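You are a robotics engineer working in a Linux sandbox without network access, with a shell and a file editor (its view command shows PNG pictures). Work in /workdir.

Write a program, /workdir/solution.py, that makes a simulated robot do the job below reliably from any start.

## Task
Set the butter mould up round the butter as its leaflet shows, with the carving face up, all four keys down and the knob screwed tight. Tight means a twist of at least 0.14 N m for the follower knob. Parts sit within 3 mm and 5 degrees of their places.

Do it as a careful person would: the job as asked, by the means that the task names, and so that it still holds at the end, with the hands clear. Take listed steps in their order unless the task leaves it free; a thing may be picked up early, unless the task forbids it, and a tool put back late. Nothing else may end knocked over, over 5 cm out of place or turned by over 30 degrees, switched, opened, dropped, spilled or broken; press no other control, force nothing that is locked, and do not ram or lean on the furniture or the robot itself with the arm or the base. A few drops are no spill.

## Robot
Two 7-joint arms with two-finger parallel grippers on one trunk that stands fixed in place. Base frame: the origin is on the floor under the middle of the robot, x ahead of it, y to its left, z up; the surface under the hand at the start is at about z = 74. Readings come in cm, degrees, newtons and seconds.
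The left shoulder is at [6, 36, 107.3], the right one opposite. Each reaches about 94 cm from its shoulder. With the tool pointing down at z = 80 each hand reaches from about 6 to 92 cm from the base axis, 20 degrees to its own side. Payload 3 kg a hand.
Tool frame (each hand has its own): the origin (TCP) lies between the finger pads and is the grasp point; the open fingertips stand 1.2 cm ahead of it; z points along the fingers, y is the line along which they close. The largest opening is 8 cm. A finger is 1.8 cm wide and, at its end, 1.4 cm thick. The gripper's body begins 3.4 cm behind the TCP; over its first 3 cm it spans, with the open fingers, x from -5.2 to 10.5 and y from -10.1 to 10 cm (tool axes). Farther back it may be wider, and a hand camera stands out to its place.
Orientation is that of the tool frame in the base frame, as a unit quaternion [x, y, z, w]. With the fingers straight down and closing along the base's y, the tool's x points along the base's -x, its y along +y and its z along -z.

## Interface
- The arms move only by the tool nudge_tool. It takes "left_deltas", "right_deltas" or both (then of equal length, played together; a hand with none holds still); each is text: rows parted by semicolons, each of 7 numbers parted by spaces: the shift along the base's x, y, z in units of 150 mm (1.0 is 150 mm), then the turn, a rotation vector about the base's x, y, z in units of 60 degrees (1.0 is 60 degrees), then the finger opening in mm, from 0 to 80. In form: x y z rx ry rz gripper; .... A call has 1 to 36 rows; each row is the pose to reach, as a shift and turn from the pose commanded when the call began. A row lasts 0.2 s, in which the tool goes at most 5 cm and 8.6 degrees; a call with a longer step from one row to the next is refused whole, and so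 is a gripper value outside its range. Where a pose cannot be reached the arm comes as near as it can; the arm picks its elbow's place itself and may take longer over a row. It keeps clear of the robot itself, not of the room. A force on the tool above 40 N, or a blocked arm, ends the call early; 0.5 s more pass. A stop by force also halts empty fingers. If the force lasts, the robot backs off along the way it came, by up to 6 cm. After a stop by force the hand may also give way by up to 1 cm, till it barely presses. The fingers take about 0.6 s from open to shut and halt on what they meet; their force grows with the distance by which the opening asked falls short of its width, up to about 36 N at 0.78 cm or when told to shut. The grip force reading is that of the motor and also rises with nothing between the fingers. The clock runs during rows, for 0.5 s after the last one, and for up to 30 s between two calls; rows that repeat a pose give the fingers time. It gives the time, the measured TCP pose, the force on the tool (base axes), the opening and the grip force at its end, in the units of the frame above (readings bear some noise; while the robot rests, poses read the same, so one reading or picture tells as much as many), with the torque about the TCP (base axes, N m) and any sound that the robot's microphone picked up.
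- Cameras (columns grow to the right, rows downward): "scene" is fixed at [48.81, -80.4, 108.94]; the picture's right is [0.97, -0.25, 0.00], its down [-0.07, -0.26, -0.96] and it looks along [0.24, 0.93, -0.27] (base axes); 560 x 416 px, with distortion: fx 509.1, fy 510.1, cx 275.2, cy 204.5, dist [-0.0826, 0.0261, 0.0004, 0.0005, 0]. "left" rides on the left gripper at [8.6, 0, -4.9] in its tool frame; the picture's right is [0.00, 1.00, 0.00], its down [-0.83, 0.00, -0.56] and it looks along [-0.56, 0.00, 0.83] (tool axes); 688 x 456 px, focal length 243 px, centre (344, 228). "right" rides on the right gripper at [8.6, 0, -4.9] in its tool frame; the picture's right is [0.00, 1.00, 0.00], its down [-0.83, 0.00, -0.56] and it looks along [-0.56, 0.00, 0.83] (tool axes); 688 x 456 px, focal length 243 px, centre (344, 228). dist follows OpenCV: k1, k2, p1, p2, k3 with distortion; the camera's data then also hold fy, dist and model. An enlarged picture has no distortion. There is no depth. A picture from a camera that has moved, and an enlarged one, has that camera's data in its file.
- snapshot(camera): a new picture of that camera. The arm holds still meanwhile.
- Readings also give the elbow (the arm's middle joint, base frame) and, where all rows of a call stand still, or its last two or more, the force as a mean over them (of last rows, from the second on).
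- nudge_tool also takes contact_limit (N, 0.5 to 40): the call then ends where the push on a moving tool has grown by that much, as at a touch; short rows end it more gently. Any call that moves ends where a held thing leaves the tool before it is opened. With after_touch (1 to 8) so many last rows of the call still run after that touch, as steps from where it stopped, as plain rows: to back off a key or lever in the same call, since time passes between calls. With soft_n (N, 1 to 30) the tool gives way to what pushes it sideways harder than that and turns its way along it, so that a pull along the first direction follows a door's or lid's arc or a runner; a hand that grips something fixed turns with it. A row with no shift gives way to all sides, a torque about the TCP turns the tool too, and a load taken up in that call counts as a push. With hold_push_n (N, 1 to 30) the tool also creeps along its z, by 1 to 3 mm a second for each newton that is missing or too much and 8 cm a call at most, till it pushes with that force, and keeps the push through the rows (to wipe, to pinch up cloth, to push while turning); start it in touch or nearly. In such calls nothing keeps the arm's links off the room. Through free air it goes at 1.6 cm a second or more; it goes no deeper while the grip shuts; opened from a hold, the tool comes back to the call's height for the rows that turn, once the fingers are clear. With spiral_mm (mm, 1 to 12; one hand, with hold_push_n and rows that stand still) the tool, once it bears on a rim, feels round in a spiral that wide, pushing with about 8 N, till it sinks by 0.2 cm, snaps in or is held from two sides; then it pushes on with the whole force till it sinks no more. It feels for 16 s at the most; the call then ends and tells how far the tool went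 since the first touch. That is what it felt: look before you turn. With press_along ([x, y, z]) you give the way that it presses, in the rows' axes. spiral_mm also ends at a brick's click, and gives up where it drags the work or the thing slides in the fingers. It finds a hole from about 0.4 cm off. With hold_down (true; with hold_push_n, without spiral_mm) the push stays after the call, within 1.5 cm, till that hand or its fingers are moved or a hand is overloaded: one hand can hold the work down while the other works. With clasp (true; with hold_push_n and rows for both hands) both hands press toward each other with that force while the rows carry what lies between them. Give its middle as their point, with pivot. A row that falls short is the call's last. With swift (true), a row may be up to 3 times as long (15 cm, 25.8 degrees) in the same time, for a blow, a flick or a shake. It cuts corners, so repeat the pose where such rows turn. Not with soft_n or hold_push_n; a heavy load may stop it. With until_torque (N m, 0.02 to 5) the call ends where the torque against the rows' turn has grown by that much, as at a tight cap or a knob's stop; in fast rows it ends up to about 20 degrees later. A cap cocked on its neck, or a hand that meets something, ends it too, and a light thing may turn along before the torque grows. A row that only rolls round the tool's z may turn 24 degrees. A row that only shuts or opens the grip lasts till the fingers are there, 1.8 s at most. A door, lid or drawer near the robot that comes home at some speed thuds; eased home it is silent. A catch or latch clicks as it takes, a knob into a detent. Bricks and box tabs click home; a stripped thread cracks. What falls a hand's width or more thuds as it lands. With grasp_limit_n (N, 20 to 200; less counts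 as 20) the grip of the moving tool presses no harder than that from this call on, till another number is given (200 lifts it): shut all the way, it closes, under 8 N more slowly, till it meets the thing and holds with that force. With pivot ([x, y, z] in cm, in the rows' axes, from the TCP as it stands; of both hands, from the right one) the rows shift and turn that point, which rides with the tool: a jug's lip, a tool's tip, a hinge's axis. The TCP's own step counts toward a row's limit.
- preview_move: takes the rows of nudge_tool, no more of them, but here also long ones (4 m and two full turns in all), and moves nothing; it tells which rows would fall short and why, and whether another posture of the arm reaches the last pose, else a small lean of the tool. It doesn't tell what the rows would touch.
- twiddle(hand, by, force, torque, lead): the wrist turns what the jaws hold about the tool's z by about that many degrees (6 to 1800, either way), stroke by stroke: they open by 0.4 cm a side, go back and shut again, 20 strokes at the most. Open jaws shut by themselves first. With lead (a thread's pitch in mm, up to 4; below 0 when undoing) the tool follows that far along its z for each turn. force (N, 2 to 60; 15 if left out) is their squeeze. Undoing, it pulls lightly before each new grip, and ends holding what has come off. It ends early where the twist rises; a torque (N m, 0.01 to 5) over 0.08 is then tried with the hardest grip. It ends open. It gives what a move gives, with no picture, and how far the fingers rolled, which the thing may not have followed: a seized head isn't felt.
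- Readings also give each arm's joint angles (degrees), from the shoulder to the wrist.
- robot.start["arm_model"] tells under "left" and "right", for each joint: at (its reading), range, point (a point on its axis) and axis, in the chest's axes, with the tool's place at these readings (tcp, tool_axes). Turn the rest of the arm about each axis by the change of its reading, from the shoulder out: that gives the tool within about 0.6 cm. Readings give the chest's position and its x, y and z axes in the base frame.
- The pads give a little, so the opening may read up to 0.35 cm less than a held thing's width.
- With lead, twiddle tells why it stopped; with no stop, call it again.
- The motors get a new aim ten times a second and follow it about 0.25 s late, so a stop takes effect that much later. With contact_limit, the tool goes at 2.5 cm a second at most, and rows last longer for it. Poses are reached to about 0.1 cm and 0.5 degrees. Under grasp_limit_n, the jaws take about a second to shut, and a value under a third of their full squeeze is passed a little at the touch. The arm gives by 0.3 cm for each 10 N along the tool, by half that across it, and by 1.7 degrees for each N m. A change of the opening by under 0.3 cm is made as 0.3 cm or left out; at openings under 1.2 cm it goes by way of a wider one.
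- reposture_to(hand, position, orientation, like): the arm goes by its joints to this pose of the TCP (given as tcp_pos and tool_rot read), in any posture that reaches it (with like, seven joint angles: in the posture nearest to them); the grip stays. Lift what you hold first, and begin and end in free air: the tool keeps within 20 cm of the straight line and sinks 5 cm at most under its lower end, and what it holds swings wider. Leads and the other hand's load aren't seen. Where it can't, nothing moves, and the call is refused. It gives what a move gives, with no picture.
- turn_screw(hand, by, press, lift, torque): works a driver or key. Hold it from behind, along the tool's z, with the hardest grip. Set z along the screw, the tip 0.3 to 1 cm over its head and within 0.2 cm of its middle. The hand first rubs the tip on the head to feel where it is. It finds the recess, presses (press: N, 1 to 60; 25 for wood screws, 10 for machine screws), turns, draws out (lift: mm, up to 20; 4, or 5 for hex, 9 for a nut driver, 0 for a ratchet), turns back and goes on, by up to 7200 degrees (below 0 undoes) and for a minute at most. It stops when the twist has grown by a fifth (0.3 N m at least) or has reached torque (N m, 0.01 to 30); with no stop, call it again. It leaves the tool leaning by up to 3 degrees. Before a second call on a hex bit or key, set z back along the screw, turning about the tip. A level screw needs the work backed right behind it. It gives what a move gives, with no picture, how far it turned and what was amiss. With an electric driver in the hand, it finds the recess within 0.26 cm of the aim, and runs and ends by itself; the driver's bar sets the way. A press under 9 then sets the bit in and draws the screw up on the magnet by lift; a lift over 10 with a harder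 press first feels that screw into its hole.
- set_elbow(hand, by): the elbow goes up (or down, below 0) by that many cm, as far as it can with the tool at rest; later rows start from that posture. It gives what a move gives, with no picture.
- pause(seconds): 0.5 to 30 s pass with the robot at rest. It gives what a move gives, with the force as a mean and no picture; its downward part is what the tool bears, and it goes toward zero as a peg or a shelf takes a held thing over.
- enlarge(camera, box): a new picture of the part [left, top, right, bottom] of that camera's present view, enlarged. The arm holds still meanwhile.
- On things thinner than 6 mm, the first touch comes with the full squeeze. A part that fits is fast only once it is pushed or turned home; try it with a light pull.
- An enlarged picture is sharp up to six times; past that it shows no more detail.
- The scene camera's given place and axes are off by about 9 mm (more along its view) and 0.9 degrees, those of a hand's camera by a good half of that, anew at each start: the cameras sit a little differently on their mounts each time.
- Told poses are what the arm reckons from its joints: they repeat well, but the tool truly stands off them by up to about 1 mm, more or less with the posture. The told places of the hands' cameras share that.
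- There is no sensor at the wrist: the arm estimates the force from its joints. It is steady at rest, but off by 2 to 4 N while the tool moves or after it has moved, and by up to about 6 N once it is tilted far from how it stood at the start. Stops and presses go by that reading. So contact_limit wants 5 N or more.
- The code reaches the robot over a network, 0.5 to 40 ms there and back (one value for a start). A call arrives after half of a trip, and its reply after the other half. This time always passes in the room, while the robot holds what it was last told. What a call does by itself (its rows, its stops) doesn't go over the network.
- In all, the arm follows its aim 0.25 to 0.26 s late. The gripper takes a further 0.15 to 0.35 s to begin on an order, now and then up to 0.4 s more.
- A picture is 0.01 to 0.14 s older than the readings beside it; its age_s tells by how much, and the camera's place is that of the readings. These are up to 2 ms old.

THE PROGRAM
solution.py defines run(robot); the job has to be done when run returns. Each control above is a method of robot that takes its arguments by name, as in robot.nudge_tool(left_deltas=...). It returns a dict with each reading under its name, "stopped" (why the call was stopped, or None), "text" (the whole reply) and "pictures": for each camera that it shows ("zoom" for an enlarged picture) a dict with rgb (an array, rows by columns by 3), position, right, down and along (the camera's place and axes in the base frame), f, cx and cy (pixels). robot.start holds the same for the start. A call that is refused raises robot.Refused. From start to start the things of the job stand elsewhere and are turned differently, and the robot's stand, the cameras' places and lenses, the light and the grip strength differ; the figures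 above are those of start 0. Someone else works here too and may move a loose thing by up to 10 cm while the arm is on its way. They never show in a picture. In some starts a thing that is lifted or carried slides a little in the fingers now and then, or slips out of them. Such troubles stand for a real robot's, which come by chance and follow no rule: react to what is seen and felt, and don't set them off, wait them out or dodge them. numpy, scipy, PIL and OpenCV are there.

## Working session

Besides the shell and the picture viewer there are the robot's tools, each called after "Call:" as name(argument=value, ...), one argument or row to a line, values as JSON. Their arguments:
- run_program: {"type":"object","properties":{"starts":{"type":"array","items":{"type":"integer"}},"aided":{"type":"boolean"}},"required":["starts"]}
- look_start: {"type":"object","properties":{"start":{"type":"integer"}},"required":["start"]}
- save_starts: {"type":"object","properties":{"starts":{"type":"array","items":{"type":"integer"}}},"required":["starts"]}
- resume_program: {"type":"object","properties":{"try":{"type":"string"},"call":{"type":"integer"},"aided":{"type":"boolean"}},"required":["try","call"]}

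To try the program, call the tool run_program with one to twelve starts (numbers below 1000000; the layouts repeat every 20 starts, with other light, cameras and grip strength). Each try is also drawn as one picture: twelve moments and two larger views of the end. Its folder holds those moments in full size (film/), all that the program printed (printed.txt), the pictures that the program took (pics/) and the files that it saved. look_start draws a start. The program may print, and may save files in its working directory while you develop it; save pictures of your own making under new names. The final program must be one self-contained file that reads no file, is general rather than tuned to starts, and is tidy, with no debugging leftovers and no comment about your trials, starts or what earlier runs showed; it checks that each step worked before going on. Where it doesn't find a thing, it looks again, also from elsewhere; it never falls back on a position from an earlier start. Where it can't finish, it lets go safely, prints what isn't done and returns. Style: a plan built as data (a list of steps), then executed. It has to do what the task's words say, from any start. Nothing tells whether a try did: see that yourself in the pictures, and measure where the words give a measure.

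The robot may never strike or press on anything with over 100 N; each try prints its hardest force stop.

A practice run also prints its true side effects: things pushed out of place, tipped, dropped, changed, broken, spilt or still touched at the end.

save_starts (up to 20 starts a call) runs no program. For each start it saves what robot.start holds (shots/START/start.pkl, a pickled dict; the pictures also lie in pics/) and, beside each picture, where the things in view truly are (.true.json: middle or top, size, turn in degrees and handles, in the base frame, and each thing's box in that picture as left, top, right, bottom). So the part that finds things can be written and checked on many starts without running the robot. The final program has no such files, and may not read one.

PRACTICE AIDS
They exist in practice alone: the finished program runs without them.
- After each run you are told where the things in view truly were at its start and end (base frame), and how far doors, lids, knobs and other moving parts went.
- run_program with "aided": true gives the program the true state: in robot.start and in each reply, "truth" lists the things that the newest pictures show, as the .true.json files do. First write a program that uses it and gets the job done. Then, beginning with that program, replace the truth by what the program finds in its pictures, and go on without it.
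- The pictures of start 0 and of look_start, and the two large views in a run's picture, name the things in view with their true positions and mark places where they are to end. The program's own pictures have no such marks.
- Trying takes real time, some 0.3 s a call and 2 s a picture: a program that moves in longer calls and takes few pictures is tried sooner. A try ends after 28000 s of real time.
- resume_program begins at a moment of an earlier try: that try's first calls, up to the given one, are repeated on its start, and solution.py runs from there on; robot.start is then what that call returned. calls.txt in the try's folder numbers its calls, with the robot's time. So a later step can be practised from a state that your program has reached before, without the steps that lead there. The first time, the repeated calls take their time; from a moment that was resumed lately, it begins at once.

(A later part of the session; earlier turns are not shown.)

```bash
cd /workdir; cat src/h_run.py; cat src/a_geom.py
```

```text
PLAN = [("survey",), ("bring_sole_near",),
        ("fit_part", "end", 0), ("fit_part", "end", 1),
        ("fit_part", "plate", 0),
        ("fit_part", "butter", 0),
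        ("hang_on_tenons", "side", 0), ("slide_home", "side", 0),
        ("hang_on_tenons", "side", 1), ("slide_home", "side", 1),
        ("fit_part", "key", 0), ("fit_part", "key", 1), ("fit_part", "key", 2), ("fit_part", "key", 3),
        ("fit_part", "follower", 0),
        ("fit_part", "knob", 0),
        ("check_mould",)]
ATTEMPTS = 7


def words_for(step):
    return " ".join(str(word) for word in step).replace("_", " ")


def run(robot):
    """Always does the first step of the plan that is not done, so that a step that came undone is taken up again."""
    job, attempts, troubled = Job(robot), collections.Counter(), False
    while (left := [step for step in PLAN if step not in job.done]) and attempts[left[0]] < ATTEMPTS:
        step = left[0]
        try:
            if troubled:
                job.recover()
                troubled = False
            else:
                attempts[step] += 1
                getattr(job, step[0])(*step[1:])
                job.done.add(step)
        except (Trouble, robot.Refused) as trouble:
            print(f"{words_for(step)}: {trouble}")
            attempts[step] += troubled
            troubled = True
    job.stand_clear()
    print("Not done: " + "; ".join(map(words_for, left)) if left else "The mould is set up.")
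"""Sets up the butter mould: ends, print plate, butter, sides, keys, follower, knob.

Lengths are in cm and angles in degrees unless a name says otherwise. A pose is a 4x4 matrix.
"""
import collections
import contextlib
import itertools
import time

import cv2
import numpy as np
from scipy.ndimage import maximum_filter
from scipy.spatial import ConvexHull
from scipy.spatial.transform import Rotation

X, Y, Z = np.eye(3)
TABLE = 74.0


# ---------------------------------------------------------------- poses

def rot(axis, degrees):
    return Rotation.from_rotvec(np.radians(degrees) * np.asarray(axis, float)).as_matrix()


def rotvec(R):
    """Rotation vector in degrees."""
    return Rotation.from_matrix(R).as_rotvec(degrees=True)


def pose(p=(0, 0, 0), R=np.eye(3)):
    T = np.eye(4)
    T[:3, :3], T[:3, 3] = R, p
    return T


def flat(x, y, z, yaw=0.0):
    return pose((x, y, z), rot(Z, yaw))


def inv(T):
    return pose(-T[:3, :3].T @ T[:3, 3], T[:3, :3].T)


def apply(T, points):
    return np.asarray(points, float) @ T[:3, :3].T + T[:3, 3]


def shifted(T, by):
    return pose(T[:3, 3] + by, T[:3, :3])


def moved(T, step):
    """T shifted by step[:3] and turned about its own origin by step[3:], in base axes."""
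    return pose(T[:3, 3] + step[:3], rot(step[3:], 1.0) @ T[:3, :3])


def step_between(A, B):
    return np.r_[B[:3, 3] - A[:3, 3], rotvec(B[:3, :3] @ A[:3, :3].T)]


def is_near(A, B, shift, turn):
    step = step_between(A, B)
    return size(step[:3]) < shift and size(step[3:]) < turn


def turned_like(T, other):
    """T, or T turned half round its own z, whichever is nearer to the other pose."""
    return min((T, T @ flat(0, 0, 0, 180)), key=lambda P: size(step_between(P, other)[3:]))


def yaw_of(T):
    return np.degrees(np.arctan2(T[1, 0], T[0, 0]))


def tilt_of(T):
    return np.degrees(np.arccos(np.clip(T[2, 2], -1, 1)))


def unit(v):
    v = np.asarray(v, float)
    return v / np.maximum(np.linalg.norm(v, axis=-1, keepdims=True), 1e-12)


def size(v):
    return float(np.linalg.norm(v))


# ---------------------------------------------------------------- shapes

class Solid:
    """A convex piece, given by points on its hull."""

    def __init__(self, points):
        self.hull = ConvexHull(np.asarray(points, float))
        self.corners = self.hull.points[self.hull.vertices]
        _, first = np.unique(self.hull.equations.round(4) + 0.0, axis=0, return_index=True)
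        self.planes = self.hull.equations[first]
        self.centre = (self.corners.min(0) + self.corners.max(0)) / 2
        self.radius = np.linalg.norm(self.corners - self.centre, axis=1).max()

    def distance(self, points):
        """Signed distance; a little too small off edges and corners."""
        return (points @ self.planes[:, :3].T + self.planes[:, 3]).max(-1)

    def edges(self):
        hull = self.hull
        for i, others in enumerate(hull.neighbors):
            for k, j in enumerate(others):
                n1, n2 = hull.equations[i, :3], hull.equations[j, :3]
                if i < j and n1 @ n2 < 0.9999:
                    a, b = hull.points[np.delete(hull.simplices[i], k)]
                    yield a, b, n1, n2

    def hides(self, eye, points, margin):
        """Which of the points lie behind this piece, grown by the margin, as seen from the eye."""
        rays = points - eye
        reach = np.linalg.norm(rays, axis=1)
        rays = rays / reach[:, None]
        off = self.centre - eye
        near = np.flatnonzero(off @ off - (rays @ off) ** 2 < (self.radius + 2 * margin) ** 2)
        slope = rays[near] @ self.planes[:, :3].T
        slope[np.abs(slope) < 1e-9] = 1e-9
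        t = (margin - self.planes[:, :3] @ eye - self.planes[:, 3]) / slope
        enter = np.where(slope < 0, t, 0).max(1)
        leave = np.minimum(np.where(slope > 0, t, 1e9).min(1), reach[near])
        hidden = np.zeros(len(points), bool)
        hidden[near] = leave - enter > 0.06
        return hidden


def span(v):
    return (-v, v) if np.isscalar(v) else v


def corners(x, y, z):
    """Corners of a box; a single number stands for the span from minus to plus it."""
    return np.array(list(itertools.product(span(x), span(y), span(z))), float)


def box(x, y, z):
    return Solid(corners(x, y, z))


def rounded_box(x, y, z, radius):
    inner = corners(*[(span(v)[0] + radius, span(v)[1] - radius) for v in (x, y, z)])
    ball = unit([d for d in itertools.product((0, 0.58, 1), repeat=3) if max(d) == 1])
    return Solid([c + radius * np.sign(c - inner.mean(0)) * d for c in inner for d in ball])


def circle(radius, z, n=24):
    a = np.arange(n) * 2 * np.pi / n
    return np.c_[radius * np.cos(a), radius * np.sin(a), np.full(n, z)]


def lathe(*profile):
    return Solid(np.vstack([circle(r, z) for r, z in profile]))


class Shape:
    """Convex pieces, and points along the edges that a picture of them can show."""

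    def __init__(self, solids, spacing, marks=()):
        self.solids = solids
        self.corners = np.vstack([s.corners for s in solids])
        self.centre, self.half = (self.corners.min(0) + self.corners.max(0)) / 2, np.ptp(self.corners, axis=0) / 2
        self.radius = np.linalg.norm(self.corners - self.centre, axis=1).max()
        self.inner = np.vstack([(s.corners + s.centre) / 2 for s in solids])
        rows = []
        edges = [e for s in solids for e in s.edges()]
        for a, b, n1, n2 in edges:
            rows += [np.r_[p, unit(b - a), n1, n2, w] for p, w in self._along(a, b, spacing)]
        rows = np.array(rows)
        rows = rows[self._on_crease(rows[:, :3], rows[:, 3:6]) | (np.sum(rows[:, 6:9] * rows[:, 9:12], 1) > 0.82)]
        for loop, normal in marks:
            for a, b in zip(loop, np.roll(loop, -1, 0)):
                rows = np.vstack([rows] + [np.r_[p, unit(b - a), normal, -normal, w] for p, w in self._along(a, b, spacing)])
        rows = rows[np.sort(np.unique(rows[:, :3].round(3) + 0.0, axis=0, return_index=True)[1])]
        self.points, self.tangents, self.n1, self.n2 = rows[:, :12].reshape(-1, 4, 3).transpose(1, 0, 2)
        self.weights = rows[:, 12]
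        self.smooth = np.sum(self.n1 * self.n2, 1) > 0.82

    @staticmethod
    def _along(a, b, spacing):
        n = max(1, round(size(b - a) / spacing))
        return [(a + (b - a) * (k + 0.5) / n, min(1.0, size(b - a) / n / spacing)) for k in range(n)]

    def _on_crease(self, points, tangents):
        """False where two pieces join flush, so that no edge shows."""
        u = unit(np.cross(tangents, [0.31, 0.53, 0.79]))
        v = np.cross(tangents, u)
        ring = circle(0.01, 0, 48)
        probes = points[:, None] + ring[:, :1] * u[:, None] + ring[:, 1:2] * v[:, None]
        share = (self.distance(probes) < 1e-6).mean(1)
        return (np.abs(share - 0.5) > 0.05) & (share < 0.95)

    def distance(self, points):
        return np.min([s.distance(points) for s in self.solids], axis=0)

    def hides(self, eye, points, margin=0.0):
        return np.any([s.hides(eye, points, margin) for s in self.solids], axis=0)

    def outline(self, eye):
        """Indices of the edge points that the eye sees, were nothing else in the way."""
        rays = self.points - eye
        rim = np.sum(rays * self.n1, 1) * np.sum(rays * self.n2, 1) < 0
        index = np.flatnonzero(rim | ~self.smooth)
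        return index[~self.hides(eye, self.points[index])]


def clearance(these, those, enough=3.0):
    """The gap between two lists of (shape, pose), up to enough; below zero where they overlap."""
    gap = enough
    for b, B in those:
        into_b = inv(B)
        for a, A in these:
            T = into_b @ A
            if (np.abs(apply(T, a.centre) - b.centre) - np.abs(T[:3, :3]) @ a.half - b.half).max() < gap:
                for second, points in ((b, apply(T, a.points)), (a, apply(inv(T), b.points))):
                    points = points[np.all(np.abs(points - second.centre) < second.half + gap, axis=1)]
                    gap = min(gap, second.distance(points).min()) if len(points) else gap
    return gap


def lowest(these):
    return min(apply(T, shape.corners)[:, 2].min() for shape, T in these)


def resting(shape, R, spot):
    """The pose of a shape so turned that has its middle over the spot and its lowest point level with it."""
    return pose(spot - np.r_[(R @ shape.centre)[:2], (shape.corners @ R[2]).min()], R)
```

```bash
cd /workdir; cat src/g_job.py
```

```text
# ---------------------------------------------------------------- the job

# The stations through which each part goes home, as shifts from its place; y counts outward.
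STATIONS = {"end": [(0, 0, 4.0), (0, 0, 1.5), (0, 0, -0.12)],
            "plate": [(0, 0, 9.0), (0, 0, 7.2), (0, 0, 0.8), (0, 0, -0.08)],
            "butter": [(0, 0, 7.5), (0, 0, 1.0), (0, 0, 0)],
            "side": [(0, 4.8, 8.0), (0, 4.8, 1.0), (0, 4.2, 0.08), (0, -0.1, 0.08)],
            "key": [(0, 1.0, 6.0), (0, 0, 3.3), (0, 0, -0.15)],
            "follower": [(0, 0, 4.0), (0, 0, 1.8), (0, 0, -0.05)],
            "knob": [(0, 0, 3.3), (0, 0, 1.4), (0, 0, 0.2)]}
LET_GO_WITHIN = {"key": 2.0, "butter": 0.4}
JAMS_BEFORE_REGRASP = {"side": 1}
COVERED_BY = {"plate": ("butter", 0), "butter": ("follower", 0)}
REACH = 78.5
PART_PRESS_N, SOLE_PRESS_N = 9, 12
KNOB_TORQUE_NM = 0.22


class Job(Bench):
    def __init__(self, robot):
        super().__init__(robot)
        self.robot, self.fitted, self.done = robot, {}, set()
        self.strength, self.out_of_grasp, self.blocked = 30.0, collections.Counter(), []

    @property
    def sole(self):
        return self.all("sole")[0]

    def target(self, kind, number):
        place = PLACES[kind][number]
        stations = [np.multiply(shift, (1, np.sign(place[1, 3]), 1)) for shift in STATIONS[kind]]
        base = {"knob": ("follower", 0), "key": ("end", number // 2)}.get(kind)
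        if base:
            return Target(self.fitted[base], inv(PLACES[base[0]][base[1]]) @ place, stations)
        return Target(self.sole, place, stations)

    # ------------------------------------------------ the sole

    def overreach(self, T):
        """How far the farthest place on a sole at T lies beyond easy reach of the hand that serves it."""
        left, right = self.hands
        spots = [(left, p) for p in apply(T, np.r_[corners(7.9, 4.9, 0), corners(0, 8.5, 0)])] + [(right, T[:3, 3])]
        return max(size((p - hand.shoulder)[:2]) for hand, p in spots) - REACH

    def free_slide(self, obstacles):
        """The shortest slide of the sole into reach that keeps it off the obstacles, or None."""
        sole, options = self.sole, []
        room = min(0.6, clearance(bodies([sole]), obstacles) - 0.1)
        for direction in circle(1, 0, 72):
            slides = [d * direction for d in np.arange(1.0, 32.0)]
            ends = [i for i, slide in enumerate(slides) if self.overreach(shifted(sole.T, slide)) < -0.7]
            if ends:
                gaps = [clearance([(sole.shape, shifted(sole.T, slide))], obstacles, 4.0) for slide in slides[ends[0]::-2]]
                if min(gaps) > room:
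                    options.append((ends[0] - 2 * gaps[0], slides[ends[0]]))
        return min(options, key=lambda option: option[0])[1] if options else None

    def slide(self, hand, thing, tool, by, force):
        """Sets the fingertips on a thing and slides it, pressing it down with that force."""
        hand.feel(backed(tool, 1.0))
        hand.feel(shifted(tool, -0.6 * Z), limit=5, pace=0.3)
        hand.follow([hand.aim] * 4 + hand.route((shifted(hand.aim, by),), 0.4), hold_push_n=force, press_along=[0, 0, -1])
        thing.move_to(shifted(thing.T, (hand.tool - tool)[:3, 3] * [1, 1, 0]))
        hand.aim = hand.tool
        hand.go(backed(hand.aim, APPROACH), pace=1.0)

    def sole_presses(self, slide):
        """Yields a hand, its opening, a pose in the sole's frame that sets the fingertips in the recess, and how far to slide.

        Spread fingers keep the sole from turning. Shut ones can lean, and so reach farther, but only for a first stretch.
        """
        sole, way = self.sole, unit(slide @ self.sole.T[:3, :3])
        heading = np.degrees(np.arctan2(way[1], way[0]))
        spread = [(5.0, rot(Z, yaw) @ DOWN @ rot(Y, pitch), slide) for pitch in (0, -15, 15) for yaw in (90, -90)]
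        shut = [(0.0, rot(np.cross(Z, way), lean) @ rot(Z, heading + yaw) @ DOWN, min(length, size(slide)) * unit(slide))
                for lean in (12, 20, 26, 32, 38) for length in (9, 5) for yaw in (90, -90, 180)]
        for (opening, R, by), hand in itertools.product(spread + shut, sorted(self.hands, key=lambda h: size(sole.p - h.shoulder))):
            spot = way / np.abs(way[:2] / (6.3 - 0.4 * opening, 1.9)).max() + 2.55 * Z
            tips = np.vstack([apply(T, shape.corners) for shape, T in fingers(pose(R=R), opening)])
            press = pose(spot - tips[tips[:, 2] < tips[:, 2].min() + 0.01].mean(0), R)
            tool = sole.T @ press
            if (all(hand.reaches(T) and has_room(T, opening, bodies(self.besides(sole) + sole.riders), 0.2)
                    for T in (tool, shifted(tool, 10 * Z), shifted(tool, by), backed(shifted(tool, by), APPROACH)))
                    and clearance(gripper(tool, opening)[2:], bodies([sole])) > 0.6):
                yield hand, opening, press, by

    def bring_sole_near(self):
        """Slides the sole over the table until all its places are in reach."""
        sole = self.sole
        for _ in range(6):
            if self.overreach(sole.T) < 0.5:
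                return
            slide = self.free_slide(bodies(self.besides(sole)))
            if slide is None:
                slide = self.free_slide(bodies([t for t in self.besides(sole) if t.kind in FITTINGS]))
            if slide is None:
                raise Trouble("the sole is out of reach and hemmed in")
            hand, opening, press, by = next(self.sole_presses(slide), [None] * 4)
            if hand is None:
                raise Trouble("the sole is out of reach")
            hand.opening = opening
            self.travel(hand, shifted(sole.T @ press, 10 * Z))
            if self.confirm(self.view(hand), sole):
                self.slide(hand, sole, sole.T @ press, by, SOLE_PRESS_N)
                hand.go(shifted(hand.aim, 8 * Z))
                if settle([self.view(hand)], sole, self.things) > SURE:
                    continue
            self.relocate(sole)
        raise Trouble("the sole does not slide into reach")

    # ------------------------------------------------ picking up

    def choose_pick(self, part, target):
        """A hand and a grasp: one that fits the part if there is any, and none that has been blocked twice."""
        obstacles = bodies(self.besides(part))
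        if part.kind == "knob":
            level = square_to(np.cross(Z, part.T[:3, 2]) + 0.05 * part.T[:3, 0], part.T[:3, 2])
            part.T = pose(part.p, np.c_[level, np.cross(part.T[:3, 2], level), part.T[:3, 2]])
        fitting, others = list(grasps(part.kind, True)), list(grasps(part.kind, False))
        options = [picks(self.hands, part, obstacles, fitting, lambda hand, grasp: target.turned_for(hand, part, grasp, obstacles)),
                   picks(self.hands, part, obstacles, others, lambda hand, grasp: handover(hand, grasp, self.other(hand), part, target, obstacles)),
                   picks(self.hands, part, obstacles, fitting + others, lambda hand, grasp: True)]
        if tilt_of(part.T) < 30 and part.kind in ("plate", "butter", "follower"):
            del options[1]
        for hand, grasp in itertools.chain(*options):
            if sum(is_near(grasp.tool(part.T), T, 3.0, 25) for T in self.blocked) < 2:
                return hand, grasp
        return None, None

    def draw_nearer(self, part):
        """Hooks the fingertips behind a part that is hard to reach and slides it in; returns whether that could be tried."""
        for hand, opening, tools in hooks(self.hands, part, self.besides(part)):
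            hand.opening, expected = opening, part.centre
            self.travel(hand, backed(tools[0], APPROACH + 2))
            if self.confirm(self.view(hand, part), part):
                tools = [shifted(T, (part.centre - expected) * [1, 1, 0]) for T in tools]
                if hand.reach_in(tools[0]):
                    hand.feel(*tools[1:], pace=0.3)
                    part.T = shifted(part.T, (hand.tool - tools[0])[:3, 3] * [1, 1, 0.5])
                    hand.feel(shifted(hand.aim, 0.8 * unit((tools[0] - tools[-1])[:3, 3] * [1, 1, 0])))
                hand.feel(backed(hand.aim, APPROACH))
            return True
        return False

    def drag(self, part):
        """Presses on a part that cannot be grasped and slides it to where it has room; returns whether that could be tried."""
        for hand, tool, by in drags(self.hands, part, self.besides(part)):
            beneath = [t for t in self.things if t.kind in ("rack", "sole") and clearance(bodies([part]), bodies([t])) < 0.3]
            hand.opening = 0.0
            self.travel(hand, backed(tool, APPROACH))
            self.slide(hand, part, tool, by, PART_PRESS_N)
            for thing in beneath:
                self.examine(thing)
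            return True
        return False

    def come_over(self, part, target):
        """Brings a hand to just short of the part, looking at it on the way; returns the hand and its grasp.

        A part that lies awkwardly is slid to a better place, unless another of its kind can be tried first.
        """
        views = [] if self.carrier(part) else self.examine(part)
        for attempt in range(8):
            hand, grasp = self.choose_pick(part, target)
            self.out_of_grasp[part] += not grasp
            awkward = part.kind == "butter" and grasp.roll if grasp else self.out_of_grasp[self.next_part(part.kind)]
            if awkward and not self.carrier(part) and (self.draw_nearer if part.kind == "butter" else self.drag)(part):
                views = self.examine(part)
                continue
            if not grasp:
                raise Trouble(f"the {part.kind} lies where no hand can take it")
            hand.opening, planned = grasp.opening, grasp.tool(part.T)
            self.travel(hand, shifted(backed(planned, APPROACH), 7 * Z))
            if self.confirm(self.view(hand, part), part, views):
                if hand.feel(backed(grasp.tool(part.T), APPROACH)):
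                    self.blocked.append(planned)
                    raise Trouble(f"something is in the way to the {part.kind}")
                if self.confirm(self.view(hand, part), part, views):
                    if (is_near(grasp.tool(part.T), planned, 0.12, 1.5) or hand.reaches(grasp.tool(part.T), -0.3)
                            and opening_for(grasp, part.T, part, bodies(self.besides(part)), 0.0)):
                        return hand, grasp
                    continue
            if attempt > 1 and self.carrier(part):
                self.loosen(part)
                views = self.examine(part)
            else:
                views = self.relocate(part)
        raise Trouble(f"no grasp on the {part.kind} holds up")

    def close_on(self, hand, part, grasp):
        """Goes in, shuts the fingers and checks that the part is between them."""
        tool = grasp.tool(part.T)
        if not hand.reach_in(backed(tool, 2.5), tool):
            self.blocked.append(tool)
            raise Trouble(f"the fingers met something at the {part.kind}")
        if part.kind == "butter":
            hand.grip_gently(grasp.width, self.strength)
            if grasp.width > 5:
                part.shape = butter_shape(min(grasp.width, hand.gap + 0.1 + hand.grip_force / 40))
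        elif grasp.roll:
            hand.grip(0, grasp_limit_n=20)
        else:
            hand.grip(0, grasp_limit_n=200)
            self.strength = hand.grip_force
        if not grasp.width - (0.9 if part.kind == "butter" else 0.45) < hand.gap < max(grasp.width, grasp.span) + 0.25:
            raise Trouble(f"the fingers missed the {part.kind}")
        self.loosen(part)
        hand.held, hand.hold, hand.width, hand.jams = part, inv(hand.tool) @ part.T, grasp.width, 0

    def pick(self, part, target):
        hand, grasp = self.come_over(part, target)
        self.close_on(hand, part, grasp)
        drawn_out = shifted(hand.aim, target.way_out(part))
        if hand.feel(drawn_out, shifted(drawn_out, 2.0 * Z), limit=18):
            raise Trouble(f"the {part.kind} does not come free")
        if grasp.roll and part.kind != "butter":
            hand.grip(0, grasp_limit_n=200)
        hand.go(shifted(hand.aim, 6.0 * Z), pace=2.0)
        slanted = hand.gap > grasp.width + 0.05 or not grasp.roll
        self.measure_hold(hand, self.view(hand, part), [inv(grasp.T)] + [hand.hold] * slanted)
        return hand

    def measure_hold(self, hand, view, guesses=()):
        """Sees how the part lies in the fingers, which it may have slid in or left.

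        The less a fit moves it, the more that fit is favoured. A key shows so few edges that it is first held nearly still,
        and a side shows too little of its ends to be moved lengthwise.
        """
        if hand.has_lost_hold:
            raise Trouble(f"the {hand.held.kind} has slipped out")
        part, others, tool = Thing(hand.held.kind, hand.held.T), self.besides(hand.held), hand.tool
        if part.kind == "butter" and hand.width > 5:
            part.shape = butter_shape(hand.gap + hand.grip_force / 100)
        if part.shape.weights[view.edge_points(part, others)].sum() < 25:
            return
        guesses = list(guesses) or [hand.hold]
        pivoted = [pose(R=rot(Y, pitch)) @ guesses[0] for pitch in (0, -15, 15, -30, 30)]
        sunk = [pose(z * Z) @ hold for hold in pivoted for z in (0.0, 0.9)]
        shoved = [pose(x * X) @ hold for hold in pivoted for x in (-0.8, 0.8) if part.kind != "side"]
        still = (0.05, 0.15, 0.05), (1.5, 0.7, 2.0)
        loose = (0.05 if part.kind == "side" else 0.4, 0.15, 0.4), (8.0 if part.kind == "butter" else 1.5, 6.0, 2.0)
        trials = [(guesses, still, FINE[1:], 0.075), (guesses, loose, FINE, 0.0),
                  (sunk, loose, COARSE[1:], -0.2), (shoved, loose, COARSE[1:], -0.3)]
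        merit, T = -np.inf, None
        for holds, spreads, tolerances, favour in trials[part.kind != "key":]:
            for hold in holds:
                if merit < 1 + favour:
                    part.T = tool @ hold
                    support = fit([view], {part: Prior(part.T, *spreads, tool[:3, :3], tool[:3, 3])}, others, tolerances)[part]
                    merit, T = max((merit, T), (share_found(support) + favour, part.T), key=lambda result: result[0])
        if merit < 0.33:
            raise Trouble(f"the {part.kind} cannot be made out in the fingers")
        hand.held.T, hand.hold = T, inv(tool) @ T

    def pass_on(self, giver, target):
        """Hands the part over, so that the other hand holds it as it has to be fitted; returns that hand, or None."""
        part, taker = giver.held, self.other(giver)
        given = Grasp(inv(giver.hold), giver.width, 0)
        plan = handover(giver, given, taker, part, target, bodies(self.besides(part)))
        if not plan:
            return None
        taken, meeting = plan
        self.travel(giver, meeting @ given.T)
        taker.opening = taken.opening
        self.cross(taker, backed(taken.tool(part.T), 10))
        self.measure_hold(giver, self.view(giver, part))
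        if taker.feel(backed(taken.tool(part.T), APPROACH)) or not self.confirm(self.view(taker, part), part):
            raise Trouble(f"the {part.kind} is not where the {taker.name} hand expects it")
        giver.hold = inv(giver.tool) @ part.T
        self.close_on(taker, part, taken)
        giver.held = None
        giver.grip(giver.width + 1.0)
        giver.feel(backed(giver.aim, 4.0))
        giver.go(backed(giver.aim, 10.0))
        self.park(giver)
        self.measure_hold(taker, self.view(taker, part), [inv(taken.T)])
        return taker

    def put_down(self, hand):
        """Lays the held part on a free spot of the table."""
        spot = spot_for(hand, hand.held, hand.hold, bodies(self.besides(hand.held)))
        if spot is None:
            raise Trouble(f"there is no room to lay the {hand.held.kind} down")
        tool = spot @ inv(hand.hold)
        self.travel(hand, shifted(tool, 1.5 * Z))
        hand.feel(shifted(tool, -0.3 * Z), limit=5, pace=0.15)
        self.let_go(hand)

    # ------------------------------------------------ fitting

    def measure(self, hand):
        """Sees the held part and the mould in one picture, where enough of them shows."""
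        view = self.view(hand, hand.held) if hand.held.shape.radius < 4 else self.view(hand)
        self.measure_hold(hand, view)
        in_sight = sum(t.shape.weights[view.edge_points(t, self.things)].sum() for t in [self.sole] + self.sole.riders) > 100
        if in_sight and not self.confirm(view, self.sole):
            raise Trouble("the mould is not where it was")

    def advance(self, hand, target, here, there):
        """Takes the held part to the next station; where it lands on a rim it is drawn back and tried a little aside."""
        inward = unit(there - here)
        across = np.cross(X, inward)
        gently = dict(limit=6 if hand.held.kind in ("butter", "knob") else 9, pace=0.25 if there is target.stations[-1] else 0.5)
        near_enough = LET_GO_WITHIN.get(hand.held.kind, 0.16) if there is target.stations[-1] else 0.4
        for aside in (0 * X, 0 * X, 0.12 * across, -0.12 * across, 0.12 * X, -0.12 * X):
            hand.feel(*[target.pose(shift + aside) @ inv(hand.hold) for shift in (here, there)], **gently)
            self.measure(hand)
            reached = apply(inv(target.base.T), hand.held.p) - target.place[:3, 3]
            if min(there @ inward, 0) - reached @ inward < near_enough:
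                return
            hand.feel(target.pose(here) @ inv(hand.hold), limit=15)
            self.measure(hand)
        hand.jams += 1
        raise Trouble(f"the {hand.held.kind} does not go home")

    def go_through(self, hand, target, stations):
        """Takes the held part from station to station, correcting at each; in trouble it is drawn back to the last one."""
        for here, there in zip(stations, stations[1:]):
            try:
                self.advance(hand, target, here, there)
            except Trouble:
                if not hand.has_lost_hold:
                    hand.feel(target.pose(target.stations[-2] if there is target.stations[-1] else here) @ inv(hand.hold), limit=15)
                raise

    def bring_in(self, part, target, stations):
        """Fetches the part and takes it through the stations; returns the hand and the target as it suits the hand."""
        hand, turned = self.take(part, target)
        self.travel(hand, turned.pose(stations[0]) @ inv(hand.hold))
        self.measure(hand)
        self.go_through(hand, turned, stations)
        return hand, turned

    def screw_down(self, hand, target):
        """Sets the knob on the follower's stud and turns it until the twist has risen to that of a tight knob."""
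        hand.feel(*[target.pose(shift) @ inv(hand.hold) for shift in target.stations[-2:]], limit=5, pace=0.12)
        hand.held, lean = None, lean_and_yaw(hand.aim)[0]
        on_head = apply(target.pose(), (0, 0, 3.45))
        for _ in range(12):
            reply = self.robot.twiddle(hand=hand.name, by=450, force=20, torque=KNOB_TORQUE_NM, lead=1.3)
            stopped = hand.take_in(reply)["stopped"]
            hand.aim, hand.opening = hand.tool, hand.gap
            if stopped and "torque asked for" in stopped:
                return
            hand.feel(tool_at(on_head, lean_and_yaw(hand.aim)[1], lean))
        raise Trouble("the knob does not come tight")

    def let_go(self, hand):
        hand.held = None
        hand.grip(max(hand.opening, hand.width + 0.9))
        hand.feel(backed(hand.aim, 2.5))
        hand.go(shifted(hand.aim, 4.0 * Z))

    def press_down(self, part, home):
        """Pushes a part that may stand too high with the shut fingertips; returns how high above home it is then felt."""
        free_hands = [hand for hand in self.hands if not hand.held]
        for hand, tool in presses(free_hands, part.copy_at(home), bodies(self.besides(part))):
            hand.opening = 0.0
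            self.travel(hand, shifted(tool, 3.5 * Z))
            hand.feel(shifted(tool, -0.4 * Z), limit=PART_PRESS_N, pace=0.3)
            height = (hand.tool - tool)[2, 3]
            hand.go(shifted(hand.aim, 4.0 * Z))
            hand.grip(4.0)
            return height
        return 0.0

    def misfit(self, views, part, target, start=None):
        """How far a part is seen to lie from its place; a turn, or edges that are missing, count as a distance."""
        goal = target.pose()
        part.T = goal if start is None else start
        support = fit(views, {part: Prior(part.T, (0.3, 0.3, 0.005 if part.kind == "butter" else 0.3), 2.0)}, self.things)[part]
        middle = size(part.centre - apply(goal, part.shape.centre))
        return max(middle, 0.06 * size(step_between(goal, part.T)[3:]), 0.6 - 0.7 * share_found(support))

    def take(self, part, target):
        """Gets the part into a hand that can fit it; returns that hand and the target as it suits the hand.

        A part that has jammed may lie otherwise in the fingers than it seems to, and is taken afresh.
        """
        for hand in self.hands:
            if hand.held and (hand.held is not part or hand.jams >= JAMS_BEFORE_REGRASP.get(part.kind, 2)):
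                self.put_down(hand)
        hand = next((hand for hand in self.hands if hand.held), None)
        for _ in range(5):
            hand = hand or self.pick(part, target)
            turned = target.turned_for(hand, part, Grasp(inv(hand.hold), hand.width, 0), bodies(self.besides(part)), -0.2)
            if turned and hand.hold[2, 2] < (-0.99 if part.kind == "knob" else -0.7):
                return hand, turned
            hand = self.pass_on(hand, target) or self.put_down(hand)
        raise Trouble(f"the {part.kind} cannot be brought to its place")

    def fit_part(self, kind, number):
        part, target = self.next_part(kind), self.target(kind, number)
        for allowed in (0.17, 0.22, 0.27) if kind == "butter" else (0.27,):
            hand, turned = self.bring_in(part, target, target.stations[:-1] if kind == "knob" else target.stations)
            if kind == "knob":
                self.screw_down(hand, turned)
            self.let_go(hand)
            if kind == "key" and (part.T - target.pose())[2, 3] > 0.4 and self.press_down(part, target.pose()) > 0.45:
                break
            view = self.view(hand, part)
            self.confirm(view, self.sole)
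            if self.misfit([view], part, target) < allowed or self.misfit(self.examine(self.sole), part, target) < allowed:
                return self.count_as_fitted(part, number)
        raise Trouble(f"the {kind} is not in its place")

    def hang_on_tenons(self, kind, number):
        """Stands a side on the sole with the tenons half through its slots."""
        side, target = self.next_part(kind), self.target(kind, number)
        hand, _ = self.bring_in(side, target, target.stations[:-1] + [target.midway])
        self.let_go(hand)
        side.T = turned_like(side.T, target.pose())
        self.sole.carry(side, shifted(target.place, target.midway * Y))

    def slide_home(self, kind, number):
        """Slides a side home by its top edge, so that the inner finger passes over the butter."""
        side, target = self.next_part(kind), self.target(kind, number)
        self.done.discard(("hang_on_tenons", kind, number))
        self.misfit(self.examine(self.sole), side, target, side.T)
        for allowed in (0.15, 0.2, 0.27):
            self.sole.carry(side, inv(self.sole.T) @ side.T)
            options = [(hand, grasp) for grasp in top_edge_grasps() for hand in self.hands
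                       if all(hand.reaches(grasp.tool(T)) for T in (side.T, shifted(side.T, 8 * Z), target.pose()))]
            if not options:
                raise Trouble("the side is out of reach")
            hand, grasp = options[0]
            hand.opening = grasp.width + 1.2
            self.travel(hand, backed(grasp.tool(side.T), 4.0))
            if not self.confirm(self.view(hand), side):
                raise Trouble("the side does not stand on its tenons")
            self.close_on(hand, side, grasp)
            self.go_through(hand, target, [target.midway, target.stations[-1]])
            self.let_go(hand)
            self.sole.carry(side, target.place)
            if self.misfit(self.examine(self.sole), side, target, side.T) < allowed:
                self.done.add(("hang_on_tenons", kind, number))
                return self.count_as_fitted(side, number)
        raise Trouble("the side is not in its place")

    def count_as_fitted(self, part, number):
        self.sole.carry(part, PLACES[part.kind][number])
        self.fitted[part.kind, number] = part

    def next_part(self, kind):
        """A part of that kind that is not fitted yet: one that has left the rack first, unless no hand could take it."""
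        spare = [t for t in self.all(kind) if t not in self.fitted.values()]
        return min(spare, key=lambda t: (t not in self.sole.riders, self.out_of_grasp[t], self.carrier(t) is not None))

    # ------------------------------------------------ checking and recovering

    def seems_off(self, views, kind, number, allowed):
        part, target = self.fitted[kind, number], Target(self.sole, PLACES[kind][number], [])
        twin = part.copy_at(target.pose())
        in_sight = sum(twin.shape.weights[view.edge_points(twin, self.besides(part))].sum() for view in views) > 50
        before, off = part.T, in_sight and self.misfit(views, part, target) > allowed
        part.T = before
        return off

    def is_keyed(self, part):
        keys = [key for key in self.all("key") if key.p[2] > TABLE + 4.5]
        return part.kind in ("end", "side") and clearance(bodies(keys), bodies([part]), 1.0) < 0.5

    def inspect(self):
        """Looks the mould over, and presses down walls and keys that seem off their places.

        Returns the parts that are still off, seen from other sides. They have to be fitted again, unless a key holds them.
        """
        views = self.examine(self.sole)
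        suspects = [place for place in self.fitted if COVERED_BY.get(place[0]) not in self.fitted and self.seems_off(views, *place, 0.3)]
        for kind, number in suspects:
            if kind in ("end", "side", "key"):
                self.press_down(self.fitted[kind, number], self.sole.T @ PLACES[kind][number])
        views = self.examine(self.sole, (45, 135)) if suspects else views
        amiss = {place: self.fitted[place] for place in suspects if self.seems_off(views, *place, 0.4)}
        for place, part in amiss.items():
            if not self.is_keyed(part):
                self.loosen(self.fitted.pop(place))
                self.done = {step for step in self.done if step[1:] != place}
        return list(amiss.values())

    def check_mould(self):
        amiss = self.inspect()
        if amiss:
            raise Trouble("off its place: " + ", ".join(part.kind for part in amiss))

    def withdraw(self, hand):
        """Brings a hand out of whatever it was at and up to its parking place."""
        if hand.held and hand.has_lost_hold:
            lost, hand.held = hand.held, None
            lost.T = resting(lost.shape, lost.T[:3, :3], np.r_[lost.centre[:2], TABLE])
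        hand.aim = hand.tool
        if not hand.held and not hand.is_parked:
            hand.grip(max(hand.opening, min(hand.gap + 1.1, 8.0)) if hand.opening < hand.gap else hand.opening)
            hand.feel(backed(hand.aim, 3.0), limit=15)
        try:
            self.park(hand)
        except Trouble:
            hand.feel(shifted(hand.aim, 6.0 * Z), limit=15)
            hand.unwind()

    def recover(self):
        for hand in sorted(self.hands, key=lambda hand: hand.held is not None):
            self.withdraw(hand)
        if ("survey",) in self.done:
            self.inspect()
            if self.overreach(self.sole.T) > 0.5 and ("plate", 0) not in self.fitted:
                self.done.discard(("bring_sole_near",))

    def stand_clear(self):
        """Lays down whatever is still held, and parks both hands."""
        for hand in self.hands:
            with contextlib.suppress(Trouble, self.robot.Refused):
                self.withdraw(hand)
        for hand in self.hands:
            with contextlib.suppress(Trouble, self.robot.Refused):
                if hand.held:
                    self.put_down(hand)
                    self.park(hand)
```

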